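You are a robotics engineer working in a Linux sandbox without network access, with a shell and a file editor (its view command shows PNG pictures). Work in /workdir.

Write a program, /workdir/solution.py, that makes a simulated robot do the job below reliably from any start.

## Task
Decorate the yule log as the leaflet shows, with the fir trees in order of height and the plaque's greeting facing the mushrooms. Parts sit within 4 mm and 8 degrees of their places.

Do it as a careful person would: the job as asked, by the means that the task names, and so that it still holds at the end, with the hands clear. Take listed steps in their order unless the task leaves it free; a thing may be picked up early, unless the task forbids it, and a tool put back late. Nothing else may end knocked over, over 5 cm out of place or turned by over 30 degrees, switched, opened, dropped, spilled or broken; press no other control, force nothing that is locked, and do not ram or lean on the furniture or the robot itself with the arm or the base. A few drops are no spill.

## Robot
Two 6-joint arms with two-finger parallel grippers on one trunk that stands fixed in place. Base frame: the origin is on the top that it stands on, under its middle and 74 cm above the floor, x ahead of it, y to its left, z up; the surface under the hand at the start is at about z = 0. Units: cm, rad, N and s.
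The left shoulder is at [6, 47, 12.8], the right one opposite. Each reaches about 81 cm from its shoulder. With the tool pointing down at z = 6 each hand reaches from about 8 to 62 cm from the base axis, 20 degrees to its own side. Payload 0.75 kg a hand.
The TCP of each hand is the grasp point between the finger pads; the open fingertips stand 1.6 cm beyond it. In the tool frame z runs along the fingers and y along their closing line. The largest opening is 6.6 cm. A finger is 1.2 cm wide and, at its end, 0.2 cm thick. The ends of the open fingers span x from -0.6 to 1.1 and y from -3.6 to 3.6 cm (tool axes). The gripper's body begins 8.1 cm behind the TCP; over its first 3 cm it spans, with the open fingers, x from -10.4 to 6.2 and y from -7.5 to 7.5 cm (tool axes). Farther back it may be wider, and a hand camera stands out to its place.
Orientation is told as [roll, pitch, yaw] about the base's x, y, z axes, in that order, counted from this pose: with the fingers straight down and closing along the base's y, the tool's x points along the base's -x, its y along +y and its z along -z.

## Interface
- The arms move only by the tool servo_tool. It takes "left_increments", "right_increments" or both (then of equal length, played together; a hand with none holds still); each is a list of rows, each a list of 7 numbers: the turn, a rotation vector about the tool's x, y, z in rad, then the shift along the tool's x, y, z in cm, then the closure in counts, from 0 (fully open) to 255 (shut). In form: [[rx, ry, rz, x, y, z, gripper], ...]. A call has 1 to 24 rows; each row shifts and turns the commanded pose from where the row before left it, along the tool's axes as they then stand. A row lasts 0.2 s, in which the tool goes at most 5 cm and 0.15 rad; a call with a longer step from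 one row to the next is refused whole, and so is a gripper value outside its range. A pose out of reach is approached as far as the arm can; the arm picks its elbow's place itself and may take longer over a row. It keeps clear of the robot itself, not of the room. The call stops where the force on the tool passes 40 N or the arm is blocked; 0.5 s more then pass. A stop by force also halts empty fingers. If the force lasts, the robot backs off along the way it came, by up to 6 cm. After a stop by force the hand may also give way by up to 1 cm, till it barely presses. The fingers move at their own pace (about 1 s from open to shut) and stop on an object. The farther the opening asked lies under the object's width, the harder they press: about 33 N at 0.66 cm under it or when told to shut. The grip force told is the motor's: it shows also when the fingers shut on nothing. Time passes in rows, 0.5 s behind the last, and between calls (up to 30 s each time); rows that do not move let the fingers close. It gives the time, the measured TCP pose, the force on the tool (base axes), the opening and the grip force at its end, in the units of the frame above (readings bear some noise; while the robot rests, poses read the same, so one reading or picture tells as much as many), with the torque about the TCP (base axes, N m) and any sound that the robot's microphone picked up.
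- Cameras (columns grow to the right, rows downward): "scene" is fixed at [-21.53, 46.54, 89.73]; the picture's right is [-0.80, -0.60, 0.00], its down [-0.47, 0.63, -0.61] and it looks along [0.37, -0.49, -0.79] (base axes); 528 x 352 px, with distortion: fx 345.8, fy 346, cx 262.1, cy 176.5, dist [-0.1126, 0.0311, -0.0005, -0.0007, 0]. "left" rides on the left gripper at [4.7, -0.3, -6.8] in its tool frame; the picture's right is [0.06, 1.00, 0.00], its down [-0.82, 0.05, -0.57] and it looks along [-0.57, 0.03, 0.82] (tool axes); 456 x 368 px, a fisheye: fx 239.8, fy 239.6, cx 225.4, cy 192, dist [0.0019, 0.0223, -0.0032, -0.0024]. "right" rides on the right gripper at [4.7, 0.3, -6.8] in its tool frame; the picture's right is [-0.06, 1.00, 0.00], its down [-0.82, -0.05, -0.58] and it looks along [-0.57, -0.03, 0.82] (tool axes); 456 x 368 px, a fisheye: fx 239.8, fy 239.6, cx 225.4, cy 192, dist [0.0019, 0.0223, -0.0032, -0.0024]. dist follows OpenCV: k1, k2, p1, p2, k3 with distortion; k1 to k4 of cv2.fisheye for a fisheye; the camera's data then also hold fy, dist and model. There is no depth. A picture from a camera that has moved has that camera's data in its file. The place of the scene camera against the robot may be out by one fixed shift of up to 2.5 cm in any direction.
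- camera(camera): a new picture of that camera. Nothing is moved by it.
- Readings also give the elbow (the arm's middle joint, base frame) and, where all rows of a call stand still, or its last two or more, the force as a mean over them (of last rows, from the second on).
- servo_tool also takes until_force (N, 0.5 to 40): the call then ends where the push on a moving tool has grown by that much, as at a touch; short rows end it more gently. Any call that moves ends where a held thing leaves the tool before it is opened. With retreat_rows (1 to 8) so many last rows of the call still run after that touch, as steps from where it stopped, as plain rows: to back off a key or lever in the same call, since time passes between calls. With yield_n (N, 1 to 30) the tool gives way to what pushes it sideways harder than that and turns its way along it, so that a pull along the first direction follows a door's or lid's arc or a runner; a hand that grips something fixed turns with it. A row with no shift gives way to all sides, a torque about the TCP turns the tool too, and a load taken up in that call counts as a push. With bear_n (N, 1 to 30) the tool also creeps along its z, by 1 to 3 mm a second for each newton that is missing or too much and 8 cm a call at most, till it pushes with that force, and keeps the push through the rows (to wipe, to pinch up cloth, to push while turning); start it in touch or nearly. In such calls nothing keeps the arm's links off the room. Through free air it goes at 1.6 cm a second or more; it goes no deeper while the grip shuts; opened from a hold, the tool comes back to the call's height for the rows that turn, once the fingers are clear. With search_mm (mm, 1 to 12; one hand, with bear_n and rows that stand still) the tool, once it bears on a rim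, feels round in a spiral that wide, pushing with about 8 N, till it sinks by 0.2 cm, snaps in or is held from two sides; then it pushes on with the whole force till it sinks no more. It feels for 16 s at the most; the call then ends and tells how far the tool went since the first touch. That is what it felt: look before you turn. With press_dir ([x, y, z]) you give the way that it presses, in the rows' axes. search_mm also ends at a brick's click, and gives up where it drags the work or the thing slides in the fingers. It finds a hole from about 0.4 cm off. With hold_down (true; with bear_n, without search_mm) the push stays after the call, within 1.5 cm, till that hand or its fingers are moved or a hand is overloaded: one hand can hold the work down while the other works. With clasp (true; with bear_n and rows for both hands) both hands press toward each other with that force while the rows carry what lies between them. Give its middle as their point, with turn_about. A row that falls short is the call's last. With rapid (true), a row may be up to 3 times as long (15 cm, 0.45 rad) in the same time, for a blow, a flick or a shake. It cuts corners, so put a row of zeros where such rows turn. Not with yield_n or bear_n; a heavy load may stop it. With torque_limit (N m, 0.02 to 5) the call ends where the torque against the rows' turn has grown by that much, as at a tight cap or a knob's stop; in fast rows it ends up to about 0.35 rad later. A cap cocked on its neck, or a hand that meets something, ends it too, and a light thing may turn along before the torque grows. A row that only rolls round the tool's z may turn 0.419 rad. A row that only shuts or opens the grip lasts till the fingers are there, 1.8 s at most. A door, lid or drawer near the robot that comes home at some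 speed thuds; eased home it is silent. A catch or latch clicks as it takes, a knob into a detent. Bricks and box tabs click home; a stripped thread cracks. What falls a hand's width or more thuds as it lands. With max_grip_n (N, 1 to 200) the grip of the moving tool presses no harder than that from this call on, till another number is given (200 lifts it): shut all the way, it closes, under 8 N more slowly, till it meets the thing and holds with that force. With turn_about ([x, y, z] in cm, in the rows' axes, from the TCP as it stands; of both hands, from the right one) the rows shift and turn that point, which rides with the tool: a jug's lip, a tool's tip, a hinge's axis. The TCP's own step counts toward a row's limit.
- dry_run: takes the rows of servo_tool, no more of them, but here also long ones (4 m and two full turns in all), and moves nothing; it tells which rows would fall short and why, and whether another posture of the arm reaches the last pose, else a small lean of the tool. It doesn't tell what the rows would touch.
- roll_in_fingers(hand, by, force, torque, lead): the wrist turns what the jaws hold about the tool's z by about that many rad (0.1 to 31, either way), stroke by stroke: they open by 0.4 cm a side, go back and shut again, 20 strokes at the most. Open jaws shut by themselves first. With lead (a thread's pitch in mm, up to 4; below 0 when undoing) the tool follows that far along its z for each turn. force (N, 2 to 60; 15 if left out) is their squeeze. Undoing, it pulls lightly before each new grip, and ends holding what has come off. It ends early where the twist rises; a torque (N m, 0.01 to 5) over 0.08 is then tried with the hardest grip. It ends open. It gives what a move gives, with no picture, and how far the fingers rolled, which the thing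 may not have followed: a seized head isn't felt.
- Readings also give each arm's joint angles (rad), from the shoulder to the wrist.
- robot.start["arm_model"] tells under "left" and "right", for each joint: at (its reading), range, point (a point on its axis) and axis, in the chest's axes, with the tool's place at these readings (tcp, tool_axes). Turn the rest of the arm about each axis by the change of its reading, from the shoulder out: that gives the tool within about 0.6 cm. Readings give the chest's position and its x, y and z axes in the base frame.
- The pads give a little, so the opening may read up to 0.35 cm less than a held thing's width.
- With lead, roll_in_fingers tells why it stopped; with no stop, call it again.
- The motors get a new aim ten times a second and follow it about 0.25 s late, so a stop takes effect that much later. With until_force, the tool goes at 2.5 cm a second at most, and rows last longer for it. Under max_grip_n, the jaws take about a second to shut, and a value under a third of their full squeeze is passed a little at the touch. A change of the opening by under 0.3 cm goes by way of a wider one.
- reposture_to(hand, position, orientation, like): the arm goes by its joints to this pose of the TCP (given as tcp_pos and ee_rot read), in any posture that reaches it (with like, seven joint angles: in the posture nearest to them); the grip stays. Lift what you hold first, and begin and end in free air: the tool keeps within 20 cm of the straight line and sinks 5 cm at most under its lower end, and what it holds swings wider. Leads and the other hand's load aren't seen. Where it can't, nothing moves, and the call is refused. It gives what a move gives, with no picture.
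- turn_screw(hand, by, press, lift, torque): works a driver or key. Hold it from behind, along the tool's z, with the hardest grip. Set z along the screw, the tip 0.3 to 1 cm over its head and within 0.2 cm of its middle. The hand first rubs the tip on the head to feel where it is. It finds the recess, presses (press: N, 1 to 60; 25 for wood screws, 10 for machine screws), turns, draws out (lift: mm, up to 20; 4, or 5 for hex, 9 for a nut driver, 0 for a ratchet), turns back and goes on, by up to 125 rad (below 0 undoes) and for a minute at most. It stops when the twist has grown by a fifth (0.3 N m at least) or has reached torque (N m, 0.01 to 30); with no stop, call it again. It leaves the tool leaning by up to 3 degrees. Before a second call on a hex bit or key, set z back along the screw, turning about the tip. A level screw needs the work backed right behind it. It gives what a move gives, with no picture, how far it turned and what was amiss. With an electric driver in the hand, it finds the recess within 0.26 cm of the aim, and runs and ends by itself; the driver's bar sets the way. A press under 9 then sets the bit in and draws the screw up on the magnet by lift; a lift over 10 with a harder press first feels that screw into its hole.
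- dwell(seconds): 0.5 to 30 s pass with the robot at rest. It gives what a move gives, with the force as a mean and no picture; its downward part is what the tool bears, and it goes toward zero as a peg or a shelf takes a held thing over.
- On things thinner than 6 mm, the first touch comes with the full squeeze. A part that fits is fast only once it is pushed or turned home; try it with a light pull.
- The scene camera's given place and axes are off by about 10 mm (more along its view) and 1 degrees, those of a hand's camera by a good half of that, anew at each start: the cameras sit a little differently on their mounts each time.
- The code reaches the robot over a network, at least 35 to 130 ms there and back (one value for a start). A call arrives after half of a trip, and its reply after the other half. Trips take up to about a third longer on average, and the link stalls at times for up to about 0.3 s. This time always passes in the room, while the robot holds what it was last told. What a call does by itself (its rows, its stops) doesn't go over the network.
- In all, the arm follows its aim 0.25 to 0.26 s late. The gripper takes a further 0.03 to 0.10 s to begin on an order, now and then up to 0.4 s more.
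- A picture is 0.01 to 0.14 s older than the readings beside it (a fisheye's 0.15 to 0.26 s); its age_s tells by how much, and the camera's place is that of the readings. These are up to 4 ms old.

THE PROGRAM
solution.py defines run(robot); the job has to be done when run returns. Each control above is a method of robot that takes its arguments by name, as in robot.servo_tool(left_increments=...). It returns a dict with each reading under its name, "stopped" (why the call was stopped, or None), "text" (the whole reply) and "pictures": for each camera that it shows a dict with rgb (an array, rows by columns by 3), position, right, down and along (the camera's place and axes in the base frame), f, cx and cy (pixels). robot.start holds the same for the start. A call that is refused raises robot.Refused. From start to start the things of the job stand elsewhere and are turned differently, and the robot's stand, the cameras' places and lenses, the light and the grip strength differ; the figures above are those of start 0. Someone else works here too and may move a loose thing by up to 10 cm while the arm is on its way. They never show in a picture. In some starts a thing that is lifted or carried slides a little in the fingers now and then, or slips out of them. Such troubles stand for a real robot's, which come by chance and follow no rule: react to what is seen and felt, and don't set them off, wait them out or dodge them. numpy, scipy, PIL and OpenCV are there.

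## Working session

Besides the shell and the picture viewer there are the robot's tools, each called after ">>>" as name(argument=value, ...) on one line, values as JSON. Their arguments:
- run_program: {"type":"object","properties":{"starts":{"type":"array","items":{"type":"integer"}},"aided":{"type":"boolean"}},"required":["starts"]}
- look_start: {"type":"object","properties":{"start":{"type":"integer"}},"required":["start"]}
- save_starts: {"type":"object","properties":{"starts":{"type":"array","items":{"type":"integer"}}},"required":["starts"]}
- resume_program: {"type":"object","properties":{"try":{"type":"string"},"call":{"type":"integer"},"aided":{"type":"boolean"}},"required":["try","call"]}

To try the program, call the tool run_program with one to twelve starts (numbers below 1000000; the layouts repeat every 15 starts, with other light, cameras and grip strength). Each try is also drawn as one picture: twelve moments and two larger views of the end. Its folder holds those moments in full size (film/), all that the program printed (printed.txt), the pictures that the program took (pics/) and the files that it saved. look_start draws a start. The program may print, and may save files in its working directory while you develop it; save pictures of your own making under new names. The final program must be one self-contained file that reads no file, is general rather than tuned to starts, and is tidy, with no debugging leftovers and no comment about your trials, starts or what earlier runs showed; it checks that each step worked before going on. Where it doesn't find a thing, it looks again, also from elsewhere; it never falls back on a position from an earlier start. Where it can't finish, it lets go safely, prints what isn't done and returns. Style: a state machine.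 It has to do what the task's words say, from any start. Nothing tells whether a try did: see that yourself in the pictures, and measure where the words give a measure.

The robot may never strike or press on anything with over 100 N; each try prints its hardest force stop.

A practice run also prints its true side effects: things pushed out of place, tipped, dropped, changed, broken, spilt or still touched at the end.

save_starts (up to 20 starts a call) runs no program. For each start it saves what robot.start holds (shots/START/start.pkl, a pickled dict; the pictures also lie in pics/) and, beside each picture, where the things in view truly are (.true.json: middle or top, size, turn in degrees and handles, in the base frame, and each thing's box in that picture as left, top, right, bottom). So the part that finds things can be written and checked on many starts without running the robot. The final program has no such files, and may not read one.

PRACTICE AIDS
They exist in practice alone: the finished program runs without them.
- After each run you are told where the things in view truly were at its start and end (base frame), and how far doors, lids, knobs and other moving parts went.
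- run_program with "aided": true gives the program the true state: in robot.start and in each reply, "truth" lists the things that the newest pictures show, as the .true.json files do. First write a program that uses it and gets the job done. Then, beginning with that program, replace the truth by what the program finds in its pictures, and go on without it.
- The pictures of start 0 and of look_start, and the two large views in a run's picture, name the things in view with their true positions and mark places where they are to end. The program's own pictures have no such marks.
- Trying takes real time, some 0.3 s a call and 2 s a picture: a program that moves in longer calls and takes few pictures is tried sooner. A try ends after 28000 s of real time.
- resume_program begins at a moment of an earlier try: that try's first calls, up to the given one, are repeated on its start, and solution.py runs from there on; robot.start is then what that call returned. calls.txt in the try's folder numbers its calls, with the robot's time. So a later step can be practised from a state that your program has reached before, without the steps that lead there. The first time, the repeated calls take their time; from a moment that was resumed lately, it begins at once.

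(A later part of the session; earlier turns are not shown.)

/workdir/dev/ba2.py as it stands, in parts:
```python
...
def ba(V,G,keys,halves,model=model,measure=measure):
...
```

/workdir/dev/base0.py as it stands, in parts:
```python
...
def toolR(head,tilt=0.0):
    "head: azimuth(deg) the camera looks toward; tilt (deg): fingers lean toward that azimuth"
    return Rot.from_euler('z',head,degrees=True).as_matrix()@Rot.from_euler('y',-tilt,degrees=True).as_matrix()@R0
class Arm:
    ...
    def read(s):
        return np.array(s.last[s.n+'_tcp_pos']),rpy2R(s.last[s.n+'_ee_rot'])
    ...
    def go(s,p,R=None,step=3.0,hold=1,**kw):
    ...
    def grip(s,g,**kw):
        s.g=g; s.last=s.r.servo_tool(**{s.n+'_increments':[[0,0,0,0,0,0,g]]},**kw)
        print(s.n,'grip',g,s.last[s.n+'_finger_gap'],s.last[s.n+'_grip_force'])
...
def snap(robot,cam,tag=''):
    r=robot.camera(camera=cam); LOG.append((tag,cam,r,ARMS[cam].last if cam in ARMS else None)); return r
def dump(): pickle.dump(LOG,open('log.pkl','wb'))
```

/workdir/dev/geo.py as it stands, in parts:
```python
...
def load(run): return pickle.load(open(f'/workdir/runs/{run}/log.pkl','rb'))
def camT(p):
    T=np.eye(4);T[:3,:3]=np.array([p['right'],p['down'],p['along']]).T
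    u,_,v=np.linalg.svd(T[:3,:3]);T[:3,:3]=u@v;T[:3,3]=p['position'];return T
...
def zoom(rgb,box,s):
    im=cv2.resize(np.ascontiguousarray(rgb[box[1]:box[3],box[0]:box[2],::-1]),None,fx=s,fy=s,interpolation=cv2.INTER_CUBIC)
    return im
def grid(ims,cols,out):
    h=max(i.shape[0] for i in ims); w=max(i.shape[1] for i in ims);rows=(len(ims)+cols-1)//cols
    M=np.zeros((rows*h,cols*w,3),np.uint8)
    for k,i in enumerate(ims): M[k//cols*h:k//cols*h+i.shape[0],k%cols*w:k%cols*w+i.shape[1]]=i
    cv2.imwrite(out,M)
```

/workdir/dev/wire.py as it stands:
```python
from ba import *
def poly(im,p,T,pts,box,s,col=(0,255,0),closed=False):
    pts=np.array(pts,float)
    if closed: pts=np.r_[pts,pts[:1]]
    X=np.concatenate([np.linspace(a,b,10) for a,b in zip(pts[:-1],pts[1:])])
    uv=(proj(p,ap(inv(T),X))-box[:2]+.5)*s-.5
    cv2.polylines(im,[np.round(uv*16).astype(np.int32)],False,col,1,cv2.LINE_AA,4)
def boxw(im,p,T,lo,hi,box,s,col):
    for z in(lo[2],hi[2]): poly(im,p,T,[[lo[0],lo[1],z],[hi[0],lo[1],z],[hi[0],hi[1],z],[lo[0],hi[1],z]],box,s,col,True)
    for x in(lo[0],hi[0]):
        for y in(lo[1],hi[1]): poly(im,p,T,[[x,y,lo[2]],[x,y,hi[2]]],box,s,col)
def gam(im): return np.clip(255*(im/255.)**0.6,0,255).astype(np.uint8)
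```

View /workdir/view/a.png

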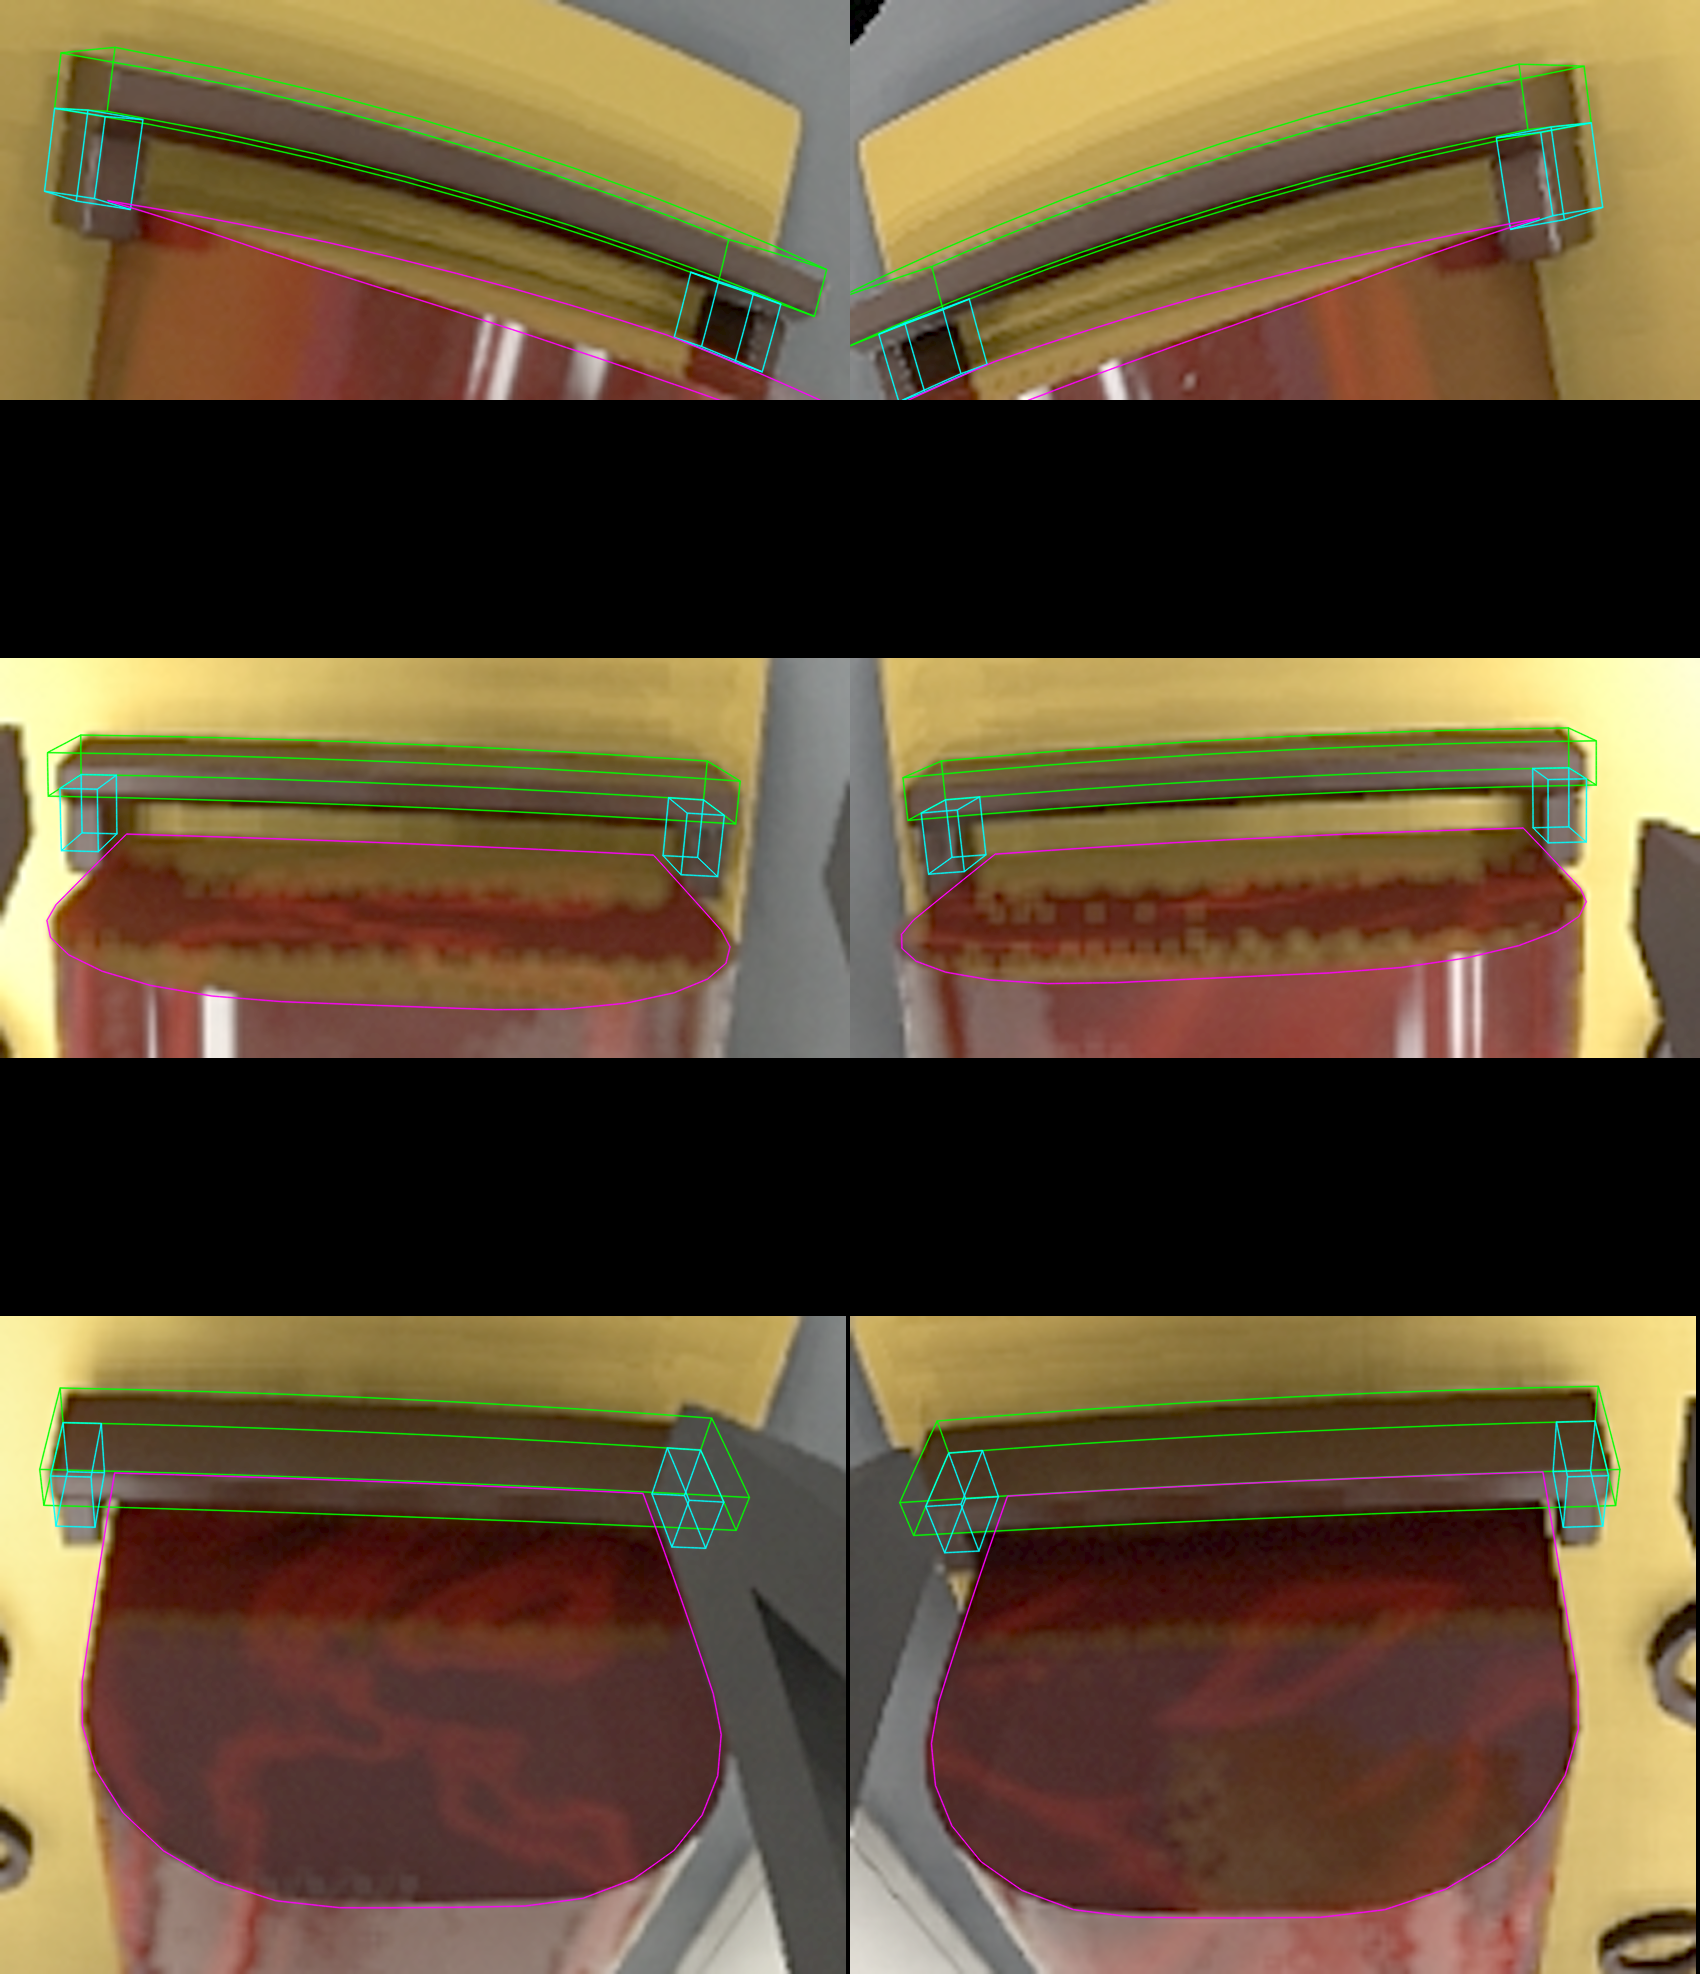

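```bash
cd /workdir
cat > dev/kin.py <<'EOF'
class Kin:
    def __init__(s,start,name):
        m=start['arm_model'][name];J=[0,1,3,4,5,6]
        s.at=np.array(m['at'])[J];s.lim=np.array(m['range'])[J]
        s.pt=np.array(m['point'])[J]+start['chest position'];s.ax=np.array(m['axis'])[J];s.ax/=np.linalg.norm(s.ax,axis=1)[:,None]
        s.T0=np.eye(4);s.T0[:3,:3]=Rot.from_matrix(np.array(m['tool_axes']).T).as_matrix();s.T0[:3,3]=np.add(m['tcp'],start['chest position'])
    def fk(s,q,jac=False):
        T=np.eye(4);A=[];P=[]
        for a,p,d in zip(s.ax,s.pt,q-s.at):
            A.append(T[:3,:3]@a);P.append(T[:3,:3]@p+T[:3,3])
            E=np.eye(4);E[:3,:3]=cv2.Rodrigues(a*d)[0];E[:3,3]=p-E[:3,:3]@p;T=T@E
        T=T@s.T0
        if not jac:return T
        A=np.array(A);P=np.array(P);return T,np.vstack([np.cross(A,T[:3,3]-P).T,A.T]),P
    def ik(s,T,q):
        q=np.array(q,float)
        for _ in range(60):
            F,J,_=s.fk(q,True);e=np.r_[T[:3,3]-F[:3,3],cv2.Rodrigues(T[:3,:3]@F[:3,:3].T)[0].ravel()]
            if abs(e).max()<1e-5:break
            W=np.array([1,1,1,20,20,20.]);J=J*W[:,None];d=np.linalg.solve(J.T@J+np.eye(6)*.05,J.T@(e*W));q+=d*min(1,.3/abs(d).max())
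        return q
def mkT(p,R):
    T=np.eye(4);T[:3,:3]=R;T[:3,3]=p;return T
EOF
cat dev/base0.py dev/kin.py - > solution.py <<'EOF'
def run(robot):
    L=Arm(robot,'left');R=Arm(robot,'right');REC=[]
    L.go([18,25,28]);R.go([18,-25,28])
    def q(A): return np.array(A.last[A.n+'_joint angles'])[[0,1,3,4,5,6]]
    def mv(A,T,tag,hold=1):
        rows=A.rows(T[:3,3],T[:3,:3],3.0,hold=hold)
        for i in range(0,len(rows),24): A.last=robot.servo_tool(**{A.n+'_increments':rows[i:i+24]})
        A.p=T[:3,3].copy();A.R=T[:3,:3].copy();REC.append((A.n,tag,T,{k:v for k,v in A.last.items() if k!='truth'}))
    for A,sg in((L,1),(R,-1)):
        K=Kin(robot.start,A.n)
        mv(A,mkT([16,sg*12,22],toolR(-90*sg,0)),'go')
        for g in(0,70,140,200,255,0):
            A.grip(g);mv(A,mkT(A.p,A.R),'g');snap(robot,A.n,'g%d'%g)
        for p,h,t in(([19,0,16],-90,0),([12,-5,14],-75,30),([18,10,14],0,20),([18,8,17],-150,10),([17,14,14],-120,45),([14,26,14],-70,10),([6,22,12],-60,0)):
            mv(A,mkT([p[0],p[1]*sg,p[2]],toolR(h*sg,t)),'go',2);snap(robot,A.n,'view')
        mv(A,mkT([17,sg*0,18],toolR(-90*sg,15)),'go')
        if sg==1:
            q0=K.ik(mkT(A.p,A.R),q(A))
            for d in list(np.linspace(0,.04,9))+list(np.linspace(.04,-.04,17))[1:]+list(np.linspace(-.04,0,9))[1:]:
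                mv(A,K.fk(q0+d*np.array([1,.6,-1,1,1,1])),'sweep',0)
                if abs(abs(d)-.04)<1e-6 or abs(d)<1e-6: snap(robot,A.n,'sweep')
            for k in range(4): 
                A.last=robot.dwell(seconds=2);REC.append((A.n,'dwell',mkT(A.p,A.R),A.last))
        mv(A,mkT([18,sg*25,28],toolR(-60*sg,0)),'go')
    dump();pickle.dump(REC,open('rec.pkl','wb'))
EOF
```

```text
(no output)
```

>>> run_program(starts=[5,7], aided=true)

```text
start 5: the program ran to its end; ended at 124 s after 114 calls; force stops 0; side effects: none; picture: runs/005_start5/film.png
truly, at the start (base frame, cm): chocolate end plate middle [16.5, 32.6, 4.6], turned -79.0 degrees; chocolate end plate middle [17.6, 27.2, 4.6], turned -79.0 degrees; greeting plaque middle [18.6, 21.8, 2.7], turned 11.0 degrees; tall fir tree middle [25.0, -34.8, 4.8], turned 68.0 degrees; medium fir tree middle [22.6, -40.9, 4.3], turned 68.0 degrees; small fir tree middle [27.5, -28.7, 3.9], turned 68.0 degrees; mushroom stem middle [2.0, 29.9, 1.7], turned 93.0 degrees; mushroom cap middle [14.7, -22.5, 0.9], turned 128.0 degrees; mushroom stem middle [2.8, 25.3, 1.7], turned 99.0 degrees; mushroom cap middle [7.0, -32.2, 0.9], turned 87.0 degrees; mushroom stem middle [4.0, 17.6, 1.7], turned 94.0 degrees; mushroom cap middle [14.2, -35.0, 0.9], turned 99.0 degrees; yule log leaflet middle [34.6, -1.6, 14.5], turned -89.0 degrees; yule log middle [16.5, -2.2, 3.8], turned -90.0 degrees; tree block middle [25.0, -34.8, 1.5], turned -112.0 degrees; chocolate rack middle [17.6, 27.2, 0.9], turned -79.0 degrees
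truly, at the end (base frame, cm): chocolate end plate middle [16.5, 32.6, 4.6], turned -79.0 degrees; chocolate end plate middle [17.6, 27.2, 4.6], turned -79.0 degrees; greeting plaque middle [18.6, 21.8, 2.7], turned 11.0 degrees; tall fir tree middle [25.0, -34.8, 4.8], turned 68.0 degrees; medium fir tree middle [22.6, -40.9, 4.3], turned 68.0 degrees; small fir tree middle [27.5, -28.7, 3.9], turned 68.0 degrees; mushroom stem middle [2.0, 29.9, 1.7], turned 93.0 degrees; mushroom cap middle [14.7, -22.5, 0.9], turned 128.0 degrees; mushroom stem middle [2.8, 25.3, 1.7], turned 99.0 degrees; mushroom cap middle [7.0, -32.2, 0.9], turned 87.0 degrees; mushroom stem middle [4.0, 17.6, 1.7], turned 94.0 degrees; mushroom cap middle [14.2, -35.0, 0.9], turned 99.0 degrees; chocolate rack middle [17.6, 27.2, 0.9], turned -79.0 degrees; tree block middle [25.0, -34.8, 1.5], turned -112.0 degrees; yule log leaflet middle [34.6, -1.6, 14.5], turned -89.0 degrees; yule log middle [16.5, -2.2, 3.8], turned -90.0 degrees
left go [18 25 28] err [-0.06 -0.12 -0.12] [-0.17 -0.11  0.12] F [4.4, -9.3, 7.0] q [1.073, -0.337, 0.0, 1.747, 0.003, 1.74, 1.073] gap 6.59 t 2.4
right go [ 18 -25  28] err [ 0.17  0.22 -0.23] [ 0.06 -0.23  0.11] F [6.7, 9.2, 6.0] q [1.07, -0.332, 0.0, 1.747, 0.002, 1.735, 1.066] gap 6.61 t 4.3
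left grip 0 6.59 0.1
left grip 70 4.8 0.0
left grip 140 3.01 0.0
left grip 200 1.4 0.0
left grip 255 0.0 26.1
left grip 0 6.6 0.0
right grip 0 6.61 0.0
right grip 70 4.81 0.1
right grip 140 3.01 0.2
right grip 200 1.41 0.2
right grip 255 0.0 26.8
right grip 0 6.6 0.0

start 7: the program ran to its end; ended at 128 s after 114 calls; force stops 0; side effects: none; picture: runs/005_start7/film.png
truly, at the start (base frame, cm): chocolate end plate middle [17.7, 37.2, 4.6], turned -93.0 degrees; chocolate end plate middle [17.4, 31.7, 4.6], turned -93.0 degrees; greeting plaque middle [17.1, 26.2, 2.7], turned -3.0 degrees; tall fir tree middle [20.2, -31.2, 4.8], turned 104.0 degrees; medium fir tree middle [21.8, -37.6, 4.3], turned 104.0 degrees; small fir tree middle [18.6, -24.8, 3.9], turned 104.0 degrees; mushroom stem middle [-0.5, 20.9, 1.7], turned 126.0 degrees; mushroom cap middle [4.1, -17.2, 0.9], turned 68.0 degrees; mushroom stem middle [9.0, 27.8, 1.7], turned 121.0 degrees; mushroom cap middle [10.9, -32.7, 0.9], turned 52.0 degrees; mushroom stem middle [9.1, 21.5, 1.7], turned 118.0 degrees; mushroom cap middle [2.4, -34.3, 0.9], turned 88.0 degrees; yule log leaflet middle [36.2, -8.0, 14.5], turned -88.0 degrees; yule log middle [16.5, -2.2, 3.8], turned -90.0 degrees; tree block middle [20.2, -31.2, 1.5], turned -76.0 degrees; chocolate rack middle [17.4, 31.7, 0.9], turned -93.0 degrees
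truly, at the end (base frame, cm): chocolate end plate middle [17.7, 37.2, 4.6], turned -93.0 degrees; chocolate end plate middle [17.4, 31.7, 4.6], turned -93.0 degrees; greeting plaque middle [17.1, 26.2, 2.7], turned -3.0 degrees; tall fir tree middle [20.2, -31.2, 4.8], turned 104.0 degrees; medium fir tree middle [21.8, -37.6, 4.3], turned 104.0 degrees; small fir tree middle [18.6, -24.8, 3.9], turned 104.0 degrees; mushroom stem middle [-0.5, 20.9, 1.7], turned 126.0 degrees; mushroom cap middle [4.1, -17.2, 0.9], turned 68.0 degrees; mushroom cap middle [10.9, -32.7, 0.9], turned 52.0 degrees; mushroom stem middle [9.1, 21.5, 1.7], turned 118.0 degrees; mushroom cap middle [2.4, -34.3, 0.9], turned 88.0 degrees; tree block middle [20.2, -31.2, 1.5], turned -76.0 degrees; chocolate rack middle [17.4, 31.7, 0.9], turned -93.0 degrees; yule log leaflet middle [36.2, -8.0, 14.5], turned -88.0 degrees; yule log middle [16.5, -2.2, 3.8], turned -90.0 degrees
left go [18 25 28] err [ 0.02 -0.06 -0.19] [ 0.46  0.23 -0.  ] F [5.6, -8.9, 7.0] q [1.073, -0.332, 0.0, 1.745, 0.0, 1.747, 1.07] gap 6.59 t 2.2
right go [ 18 -25  28] err [ 0.12  0.06 -0.17] [-0.29  0.11  0.  ] F [5.8, 8.5, 6.0] q [1.068, -0.333, 0.0, 1.747, 0.002, 1.744, 1.066] gap 6.6 t 4.2
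left grip 0 6.59 0.0
left grip 70 4.81 0.1
left grip 140 3.01 0.1
left grip 200 1.4 0.1
left grip 255 0.0 25.7
left grip 0 6.59 0.1
right grip 0 6.6 0.0
right grip 70 4.81 0.0
right grip 140 2.98 0.0
right grip 200 1.41 0.2
right grip 255 0.02 25.3
right grip 0 6.6 0.1
```

```bash
ls /workdir/runs
```

```text
002_start3
003_start0
004_start7
005_start5
005_start7
```

```bash
cd /workdir/dev; cat > an1.py <<'EOF'
from ba import *
exec(open('kin.py').read())
R0=np.diag([-1.,1,-1])
def rpy2R(r): return Rot.from_euler('xyz',r).as_matrix()@R0
np.set_printoptions(precision=1,suppress=True,linewidth=170)
for s in (5,7):
    st=pickle.load(open(f'../shots/{s}/start.pkl','rb'));REC=pickle.load(open(f'../runs/005_start{s}/rec.pkl','rb'))
    for k,(n,tag,T,r) in enumerate(REC):
        if tag=='g' or (s==7 and tag=='sweep' and k%2) or (s==7 and n=='right'):continue
        K=Kin(st,n);q=np.array(r[n+'_joint angles'])[[0,1,3,4,5,6]];qc=K.ik(T,q);F,J,P=K.fk(q,True)
        Tr=mkT(r[n+'_tcp_pos'],rpy2R(r[n+'_ee_rot']));J[:3]/=100
        tau=J.T@np.r_[r[n+'_wrist_force'],r[n+'_moment']]
        print(s,n[0],tag[:2],'qc-q',(qc-q)*1000,'tau',tau,'fk-read',(F[:3,3]-Tr[:3,3])*10,'q %.0f %.0f %.0f'%tuple(q[:3]*1000))
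EOF
python3 an1.py
```

```text
5 l go qc-q [ -0.5  15.9 -10.5   4.8  -5.3 -10. ] tau [-0.4  0.7  4.1 -0.1  2.7  0. ] fk-read [0.2 0.2 0.1] q 1293 0 1590
5 l go qc-q [ -1.   14.1 -11.2   6.8   0.3   1.4] tau [ 0.2  2.2  5.4  0.2  3.3 -0. ] fk-read [0.4 0.1 0.1] q 1302 452 1148
5 l go qc-q [ -1.8 -23.9   2.   23.3  -4.1 -10.6] tau [-0.1  0.2 -4.4 -0.2 -2.7  0. ] fk-read [0.7 0.2 0.1] q 1492 297 1593
5 l go qc-q [ -8.3 -15.4   3.9   9.8   2.1  -5.9] tau [ 1.3  0.  -4.  -0.3 -3.  -0. ] fk-read [ 0.  -0.2  0.4] q 1440 113 1785
5 l go qc-q [ -1.6  17.3 -14.6   4.    9.9  -6.6] tau [0.9 0.7 3.8 0.  2.1 0. ] fk-read [-0.  -0.2 -0.2] q 1190 140 1590
5 l go qc-q [ -4.5 -11.7   7.5  10.1  -1.5  -6.3] tau [-1.   0.9 -2.7  0.6 -1.8 -0. ] fk-read [ 0.1  0.1 -0.2] q 860 -129 2236
5 l go qc-q [ 1.   2.8  0.1  5.4  4.8 -0.7] tau [-0.2 -0.6 -3.5 -0.2 -2.2 -0. ] fk-read [0.3 0.2 0.1] q 1203 -527 2368
5 l go qc-q [ -3.6  20.3 -14.4  16.4   3.2  -2.8] tau [-0.1  0.9  3.6 -0.2  1.6 -0.1] fk-read [-0.2 -0.  -0. ] q 1574 -307 2258
5 l go qc-q [-4.3 14.5 -9.6  7.   2.6 -8.7] tau [ 0.5  1.4  5.  -0.1  3.  -0. ] fk-read [-0.3 -0.2  0.9] q 1318 244 1422
5 l sw qc-q [-4.3 12.5 -9.6  7.   2.6 -8.7] tau [0.6 1.9 5.  0.1 2.8 0. ] fk-read [-0.2 -0.1 -0.1] q 1318 246 1422
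5 l sw qc-q [-0.3 13.5 -9.6 10.   1.6 -3.7] tau [-0.   1.8  5.1 -0.3  2.9 -0. ] fk-read [-0.1  0.2  0.1] q 1319 248 1417
5 l sw qc-q [-1.3 13.5 -7.6 14.  -0.4 -5.7] tau [-0.2  1.2  4.5 -0.3  2.7 -0.1] fk-read [-0.1  0.3  1.1] q 1325 251 1410
5 l sw qc-q [ 2.7 12.5 -7.6  8.  -2.4 -1.7] tau [-0.1  1.8  5.1 -0.4  2.9 -0.1] fk-read [0.6 0.2 0.1] q 1326 255 1405
5 l sw qc-q [ -1.3  13.5 -12.6  11.    2.6  -5.7] tau [ 0.2  1.6  5.  -0.1  2.9 -0. ] fk-read [-0.1  0.2 -0.7] q 1335 257 1405
5 l sw qc-q [-1.3 11.5 -7.6 16.  -0.4 -4.7] tau [-0.   1.5  5.1 -0.3  3.1 -0.1] fk-read [ 0.1  0.  -0.2] q 1340 262 1395
5 l sw qc-q [-0.3 12.5 -8.6 11.   0.6 -2.7] tau [ 0.1  1.3  4.7 -0.3  2.9 -0.1] fk-read [-0.2 -0.3 -0.1] q 1344 264 1391
5 l sw qc-q [  1.7  14.5 -11.6   6.    2.6   0.3] tau [ 0.2  1.5  4.9 -0.3  2.9 -0.1] fk-read [-0.2  0.2 -0.1] q 1347 265 1389
5 l sw qc-q [ -0.3  13.5 -13.6  11.    3.6  -1.7] tau [ 0.4  1.3  5.1 -0.2  3.1 -0. ] fk-read [-0.1  0.5 -0.5] q 1354 269 1386
5 l sw qc-q [-5.3 10.5 -6.6  9.  -1.4 -6.7] tau [ 0.4 -0.2  1.2  0.1  1.1  0. ] fk-read [-0.1  0.   0.1] q 1354 269 1384
5 l sw qc-q [-5.3  7.5 -1.6  7.   0.6 -6.7] tau [ 0.6 -0.9 -1.4  0.4 -0.5  0.1] fk-read [-0.1 -0.3  0.2] q 1349 269 1384
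5 l sw qc-q [-3.3  4.5  1.4  2.  -4.4 -4.7] tau [ 0.1 -0.8 -1.1  0.1 -0.4  0.1] fk-read [ 0.2  0.1 -0.3] q 1342 269 1386
5 l sw qc-q [-3.3  1.4  1.4  1.  -2.4 -3.7] tau [-0.  -2.  -3.5  0.3 -1.6  0.1] fk-read [-0.3  0.3 -0.2] q 1337 269 1391
5 l sw qc-q [-3.3 -1.5  1.4  1.  -2.4 -3.7] tau [-0.1 -1.5 -3.5  0.2 -1.8  0. ] fk-read [-0.2  0.1 -0.1] q 1332 269 1396
5 l sw qc-q [-4.3 -4.5  6.4  3.  -5.4 -6.7] tau [-0.2 -1.6 -3.5  0.2 -1.8  0.1] fk-read [-0.2 -0.1  0.1] q 1328 269 1396
5 l sw qc-q [-2.3 -7.5  7.4  3.  -8.4 -6.7] tau [ 0.1 -1.5 -3.6  0.2 -1.9  0. ] fk-read [ 0.5  0.5 -0.4] q 1321 269 1400
5 l sw qc-q [ -4.3 -10.5   0.4   4.    0.6  -6.7] tau [ 0.4 -1.1 -4.   0.4 -2.4  0.1] fk-read [ 0.3  0.3 -0.6] q 1318 269 1412
5 l sw qc-q [ -5.3 -11.5   2.4   4.   -2.4  -7.7] tau [ 0.1 -0.3 -3.1  0.2 -2.   0.1] fk-read [-0.4 -0.2  0.4] q 1314 267 1415
5 l sw qc-q [ -3.3 -14.5   7.4   4.   -7.4  -7.7] tau [ 0.1 -0.5 -2.9  0.2 -1.9  0.1] fk-read [ 0.3 -0.2  0.5] q 1307 267 1415
5 l sw qc-q [ -7.3 -17.5  -0.6   8.   -2.4 -10.7] tau [ 0.1 -0.2 -4.6  0.2 -3.2  0. ] fk-read [-0.3  0.1 -0.2] q 1306 267 1428
5 l sw qc-q [ -3.3 -20.5   4.4   5.   -7.4  -7.7] tau [-0.3  0.7 -2.7 -0.1 -2.3  0. ] fk-read [-0.2  0.1 -0.1] q 1297 267 1428
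5 l sw qc-q [ -1.3 -21.5   4.4   0.   -7.4  -5.7] tau [ 0.1 -0.2 -4.3  0.2 -3.   0. ] fk-read [0.3 0.4 0.7] q 1290 265 1433
5 l sw qc-q [ -4.3 -19.5  -0.6   5.   -0.4  -8.7] tau [-0.1 -0.2 -4.2  0.2 -2.9  0.1] fk-read [-0.2  0.2  0.4] q 1288 260 1443
5 l sw qc-q [ -0.3 -22.5   2.4   0.   -3.4  -4.7] tau [ 0.2  0.2 -3.9  0.2 -2.9  0.1] fk-read [ 0.4  0.2 -0.2] q 1279 260 1445
5 l sw qc-q [ -4.3 -20.5  -1.6   4.    0.6  -2.7] tau [-0.1 -0.1 -4.7  0.  -3.3 -0.1] fk-read [-0.2  0.3  0.2] q 1278 255 1454
5 l sw qc-q [  0.7 -15.5  -8.6   2.    1.6   2.3] tau [ 0.2  2.2  1.9 -0.   0.3 -0. ] fk-read [-0.2  0.3  0.2] q 1278 253 1456
5 l sw qc-q [  2.7 -12.5 -11.6   3.    1.6   3.3] tau [-1.   3.2  3.5 -0.5  1.1 -0.1] fk-read [-0.1 -0.1  0.5] q 1281 253 1454
5 l sw qc-q [ 0.7 -9.5 -9.6  7.  -0.4  1.3] tau [-0.3  2.4  3.1 -0.3  1.1 -0.1] fk-read [0.1 0.1 0.3] q 1288 253 1447
5 l sw qc-q [  1.7  -6.5 -12.6   6.    2.6   3.3] tau [-0.5  2.8  3.6 -0.4  1.3 -0. ] fk-read [-0.2  0.5  0.1] q 1292 253 1445
5 l sw qc-q [ -0.3  -3.5 -15.6  11.    7.6   2.3] tau [-0.1  2.4  3.2 -0.2  1.2 -0.1] fk-read [-0.5 -0.   0.3] q 1299 253 1443
5 l sw qc-q [-0.3 -0.5 -8.6 11.  -1.4  2.3] tau [-0.5  2.3  4.1 -0.4  1.9 -0.1] fk-read [-0.2  0.4  0.3] q 1304 253 1431
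5 l sw qc-q [  1.7   2.5 -11.6   9.    2.6   5.3] tau [-0.5  2.2  4.1 -0.4  1.9 -0. ] fk-read [0.  0.  0.6] q 1307 253 1429
5 l sw qc-q [ 2.7  5.5 -8.6  5.  -1.4  7.3] tau [ 0.2  2.2  4.5 -0.2  2.2 -0.1] fk-read [-0.2  0.1  0.3] q 1311 253 1421
5 l dw qc-q [ 1.7  5.5 -4.6  5.  -3.4  7.3] tau [ 0.2  1.2  3.4 -0.1  1.9 -0.1] fk-read [-0.3  0.2  0.5] q 1312 253 1417
5 l dw qc-q [ 1.7  3.5 -2.6  5.  -3.4  7.3] tau [-0.1  1.2  2.9 -0.2  1.5 -0.1] fk-read [ 0.   0.1 -0.2] q 1312 255 1415
5 l dw qc-q [ 1.7  3.5 -1.6  5.  -3.4  5.3] tau [-0.3  0.4  2.  -0.3  1.2 -0.1] fk-read [ 0.2  0.1 -0. ] q 1312 255 1414
5 l dw qc-q [ 1.7  3.5 -1.6  5.  -4.4  5.3] tau [-0.2  0.3  1.6 -0.2  1.  -0.1] fk-read [ 0.2  0.5 -0.3] q 1312 255 1414
5 l go qc-q [-7.6 -2.1 -1.6  0.   7.9 -0.5] tau [ 0.2 -0.2 -3.6  0.1 -2.3 -0. ] fk-read [-0.3  0.3 -0.1] q 1079 -342 1752
5 r go qc-q [ -4.2  13.2 -12.6   8.8  -3.2  -7.9] tau [-0.1  1.   4.1 -0.1  2.7  0. ] fk-read [-0.1 -0.1 -0.4] q 1297 2 1593
5 r go qc-q [ 2.2  4.2 -4.8  8.8 -0.  -1.5] tau [-0.1  2.4  6.  -0.   3.7 -0. ] fk-read [0.2 0.  0.3] q 1299 461 1143
5 r go qc-q [  1.5 -27.7  -0.8  10.   -2.3  -1.2] tau [-0.4 -0.2 -4.5 -0.2 -2.5  0. ] fk-read [ 0.3 -0.1  0.1] q 1489 300 1597
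5 r go qc-q [ -4.2 -22.    5.7   7.8   5.1   1. ] tau [ 1.6  0.  -4.3 -0.3 -3.4 -0.1] fk-read [ 0.1 -0.  -0.3] q 1436 119 1784
5 r go qc-q [-1.6  8.3 -8.4  7.   4.7 -3.7] tau [ 0.6  1.4  4.9 -0.2  2.5 -0. ] fk-read [0.3 0.1 0. ] q 1190 148 1585
5 r go qc-q [ -1.7 -14.8   6.3  11.7   2.8  -4.2] tau [-1.3  0.5 -3.6  0.8 -1.9 -0. ] fk-read [ 0.1 -0.4 -0.8] q 857 -127 2238
5 r go qc-q [ 3.3 -3.2  1.7  3.3  2.4 -0.5] tau [-0.4 -0.2 -2.8 -0.2 -2.   0. ] fk-read [-0.  -0.2 -0.2] q 1201 -522 2367
5 r go qc-q [-2.2 10.5 -8.8 16.4  0.6 -6.4] tau [-0.2  1.   4.1 -0.3  1.5 -0.1] fk-read [-0.   0.5  0.3] q 1573 -298 2253
5 r go qc-q [-4.1  7.5 -8.4  8.9 -1.6 -6.6] tau [0.6 1.9 5.4 0.  3.  0. ] fk-read [-0.1  0.3  0.1] q 1318 250 1422
5 r go qc-q [ -5.4 -11.7   6.9  -2.    6.2   0.5] tau [ 0.4 -0.2 -3.9  0.4 -2.7 -0. ] fk-read [-0.2  0.1 -0.2] q 1077 -333 1744
7 l go qc-q [-0.3 14.8 -6.1  4.8 -3.4 -8. ] tau [-0.6  0.4  3.6 -0.4  2.2  0. ] fk-read [ 0.1 -0.4  0. ] q 1293 0 1587
7 l go qc-q [ 1.1 14.8 -6.1  4.8 -0.4 -3.6] tau [-0.1  1.5  5.  -0.1  3.3 -0.1] fk-read [ 0.6 -0.2  0.6] q 1300 450 1145
7 l go qc-q [ -1.5 -29.7   6.3  16.   -9.5 -12.1] tau [-0.1  0.2 -4.4 -0.1 -2.6  0. ] fk-read [ 0.2 -0.3 -0.3] q 1492 302 1590
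7 l go qc-q [ -5.9 -20.    0.7   7.8   7.   -3.6] tau [ 1.6  0.7 -4.  -0.1 -3.4 -0.1] fk-read [ 0.1 -0.2 -0. ] q 1438 117 1789
7 l go qc-q [-1.8 15.3 -6.2  2.   0.5 -3.9] tau [ 0.3  0.6  3.6 -0.3  2.1  0. ] fk-read [-0.3 -0.1  0.8] q 1190 141 1583
7 l go qc-q [ -1.9 -12.6   5.8   6.1  -1.4  -6.9] tau [-1.2  1.1 -2.7  0.5 -1.9 -0.1] fk-read [ 0.2 -0.4  0.5] q 857 -129 2239
7 l go qc-q [ 0.3 -7.5  2.   3.4  9.3 -0.5] tau [-0.3 -0.4 -3.8 -0.2 -2.7  0. ] fk-read [-0.3 -0.  -0.2] q 1204 -518 2367
7 l go qc-q [-6.9 17.4 -8.6 16.5  5.4 -6.2] tau [-0.1  0.6  3.2 -0.3  1.4 -0.1] fk-read [ 0.  -0.5  0.3] q 1578 -305 2253
7 l go qc-q [-4.2 13.3 -6.9  7.  -1.9 -2.7] tau [ 0.5  1.   4.5 -0.   2.9 -0. ] fk-read [ 0.2 -0.1  0.4] q 1318 244 1421
7 l sw qc-q [-0.2 12.3 -7.9  3.   1.1  2.3] tau [ 0.4  1.4  5.  -0.1  3.  -0. ] fk-read [-0.1 -0.2 -0.4] q 1319 248 1417
7 l sw qc-q [-1.2 13.3 -7.9 12.   1.1 -0.7] tau [-0.2  0.8  4.  -0.3  2.4 -0. ] fk-read [ 0.1 -0.1  0.4] q 1330 253 1407
7 l sw qc-q [-0.2 14.3 -6.9  8.   0.1  2.3] tau [ 0.3  1.   3.6 -0.2  2.3 -0.1] fk-read [ 0.  -0.   0.4] q 1339 258 1396
7 l sw qc-q [-2.2 13.3 -8.9 12.   2.1  0.3] tau [ 0.5  0.7  4.  -0.1  2.5 -0.1] fk-read [-0.4 -0.2 -0.4] q 1351 265 1388
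7 l sw qc-q [-4.2 11.3 -6.9  4.   2.1 -1.7] tau [0.6 1.2 4.5 0.  2.8 0. ] fk-read [-0.2 -0.3  0.2] q 1353 267 1386
7 l sw qc-q [-3.2  5.3  3.1  2.  -7.9 -2.7] tau [ 0.5 -0.4  1.   0.3  1.1  0. ] fk-read [ 0.4 -0.4  0.2] q 1342 267 1386
7 l sw qc-q [-3.2 -0.7 10.1  1.  -9.9 -1.7] tau [ 0.2 -1.7 -2.7  0.2 -1.1  0. ] fk-read [ 0.4 -0.1  0.3] q 1332 267 1389
7 l sw qc-q [ -4.2  -6.7   9.1   3.  -10.9  -3.7] tau [ 0.4 -1.7 -3.2  0.4 -1.4  0. ] fk-read [ 0.1 -0.   0.3] q 1323 267 1400
7 l sw qc-q [ -5.2 -12.7   2.1   4.   -1.9  -2.7] tau [ 0.3 -0.9 -3.9  0.3 -2.3  0.1] fk-read [ 0.1 -0.3  0.2] q 1314 267 1417
7 l sw qc-q [ -5.2 -16.7   5.1   3.   -6.9  -4.7] tau [ 0.1 -0.8 -4.   0.2 -2.5  0.1] fk-read [ 0.4 -0.1  0.4] q 1304 265 1424
7 l sw qc-q [ -4.2 -22.7   6.1   7.   -7.9  -3.7] tau [-0.3 -0.8 -4.9  0.1 -3.1  0. ] fk-read [ 0.5 -0.  -0.1] q 1293 265 1433
7 l sw qc-q [ -6.2 -27.7   7.1   5.   -8.9  -4.7] tau [ 0.1  0.4 -4.3  0.2 -3.2  0. ] fk-read [-0.2 -0.1 -0.5] q 1285 264 1442
7 l sw qc-q [  0.8 -23.7   2.1   5.   -3.9   2.3] tau [-0.2 -0.5 -4.5  0.1 -2.9 -0. ] fk-read [-0.5 -0.1  0.3] q 1278 260 1447
7 l sw qc-q [  0.8 -17.7  -7.9   8.    6.1   3.3] tau [ 0.1  1.2 -0.9 -0.1 -1.2 -0.1] fk-read [-0.  -0.2  0.2] q 1288 260 1447
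7 l sw qc-q [  1.8 -11.7 -13.9   6.    7.1   4.3] tau [-0.4  2.8  2.9 -0.2  0.7 -0. ] fk-read [ 0.2  0.  -0.1] q 1297 260 1443
7 l sw qc-q [-2.2 -5.7 -4.9 13.   0.1 -6.7] tau [ 0.4  2.3  3.2 -0.   1.2 -0. ] fk-read [ 0.  -0.1  0. ] q 1311 260 1424
7 l dw qc-q [-2.2 -2.7 -7.9 11.   5.1 -4.7] tau [-0.2  0.8  0.7 -0.2  0.1 -0. ] fk-read [-0.3 -0.6  0.2] q 1316 260 1422
7 l dw qc-q [-2.2 -0.7 -7.9 11.   5.1 -4.7] tau [-0.2  1.1  0.8 -0.2  0.1 -0. ] fk-read [ 0.1 -0.3  0.8] q 1316 258 1422
7 l dw qc-q [-2.2 -0.7 -7.9 11.   5.1 -4.7] tau [-0.   0.2  0.3 -0.1  0.1 -0.1] fk-read [ 0.2 -0.2  0.5] q 1316 258 1422
7 l dw qc-q [-2.2 -0.7 -6.9 11.   5.1 -4.7] tau [ 0.   0.1 -0.  -0.1 -0.1 -0. ] fk-read [ 0.1 -0.3  0.4] q 1316 258 1421
7 l go qc-q [-8.4 -6.2  0.3  0.   6.1  0.5] tau [ 0.1  0.1 -3.2  0.1 -2.5 -0. ] fk-read [-0.1  0.4  0.2] q 1080 -339 1751
```

```bash
cd /workdir/dev; python3 - <<'EOF'
from wire import *
D=load('005_start7')
ims=[]
for t,c,r,l in D:
    if t in('g0','g140','g200','g255') and c=='left' and len(ims)<4:
        ims.append(gam(zoom(r['pictures'][c]['rgb'],(0,120,456,368),1.9)))
grid(ims,2,'../view/a.png')
R0=np.diag([-1.,1,-1])
def rpy2R(r): return Rot.from_euler('xyz',r).as_matrix()@R0
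for s in range(15):
    st=pickle.load(open(f'../shots/{s}/start.pkl','rb'));o=[]
    for c in('left','right'):
        p=st['pictures'][c];T=np.eye(4);T[:3,:3]=rpy2R(st[c+'_ee_rot']);T[:3,3]=st[c+'_tcp_pos'];X=inv(T)@camT(p)
        o.append(f"{X[:3,3]} along {X[:3,2]} right {X[:3,0]} f {p['f']} {p['rgb'].shape[:2]} k {p['dist'][1]}")
    print(s,o[0],'|',o[1][:20])
EOF
```

```text
0 [ 4.7  -0.27 -6.88] along [-0.57  0.03  0.82] right [ 0.06  1.   -0.  ] f 239.8 (368, 456) k 0.0223 | [ 4.73  0.2  -6.85] 
1 [ 4.65 -0.27 -6.88] along [-0.57  0.04  0.82] right [ 0.06  1.   -0.  ] f 239.8 (368, 456) k 0.0223 | [ 4.7   0.35 -6.88] 
2 [ 4.71 -0.28 -6.91] along [-0.57  0.03  0.82] right [0.06 1.   0.  ] f 239.8 (368, 456) k 0.0223 | [ 4.68  0.21 -6.88] 
3 [ 4.71 -0.29 -6.86] along [-0.57  0.04  0.82] right [ 0.06  1.   -0.  ] f 239.8 (368, 456) k 0.0223 | [ 4.79  0.22 -6.86] 
4 [ 4.7  -0.28 -6.88] along [-0.57  0.03  0.82] right [0.06 1.   0.  ] f 239.8 (368, 456) k 0.0223 | [ 4.76  0.32 -6.88] 
5 [ 4.72 -0.3  -6.87] along [-0.58  0.04  0.82] right [ 0.06  1.   -0.  ] f 239.8 (368, 456) k 0.0223 | [ 4.77  0.21 -6.86] 
6 [ 4.66 -0.27 -6.9 ] along [-0.57  0.03  0.82] right [ 0.06  1.   -0.  ] f 239.8 (368, 456) k 0.0223 | [ 4.53  0.34 -6.68] 
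7 [ 4.73 -0.27 -6.84] along [-0.57  0.04  0.82] right [ 0.06  1.   -0.  ] f 239.8 (368, 456) k 0.0223 | [ 4.79  0.25 -6.87] 
8 [ 4.7  -0.28 -6.86] along [-0.57  0.04  0.82] right [ 0.06  1.   -0.  ] f 239.8 (368, 456) k 0.0223 | [ 4.76  0.19 -6.88] 
9 [ 4.69 -0.28 -6.89] along [-0.57  0.04  0.82] right [ 0.06  1.   -0.  ] f 239.8 (368, 456) k 0.0223 | [ 4.65  0.3  -6.86] 
10 [ 4.71 -0.27 -6.88] along [-0.57  0.03  0.82] right [ 0.06  1.   -0.  ] f 239.8 (368, 456) k 0.0223 | [ 4.72  0.2  -6.91] 
11 [ 4.74 -0.3  -6.86] along [-0.57  0.03  0.82] right [ 0.06  1.   -0.  ] f 239.8 (368, 456) k 0.0223 | [ 4.73  0.19 -6.91] 
12 [ 4.66 -0.26 -6.89] along [-0.57  0.03  0.82] right [ 0.06  1.   -0.  ] f 239.8 (368, 456) k 0.0223 | [ 4.68  0.29 -6.88] 
13 [ 4.69 -0.28 -6.88] along [-0.58  0.03  0.82] right [0.06 1.   0.  ] f 239.8 (368, 456) k 0.0223 | [ 4.94  0.37 -6.68] 
14 [ 4.89 -0.25 -6.75] along [-0.57  0.03  0.82] right [ 0.06  1.   -0.  ] f 239.8 (368, 456) k 0.0223 | [ 4.82  0.3  -6.89] 
```

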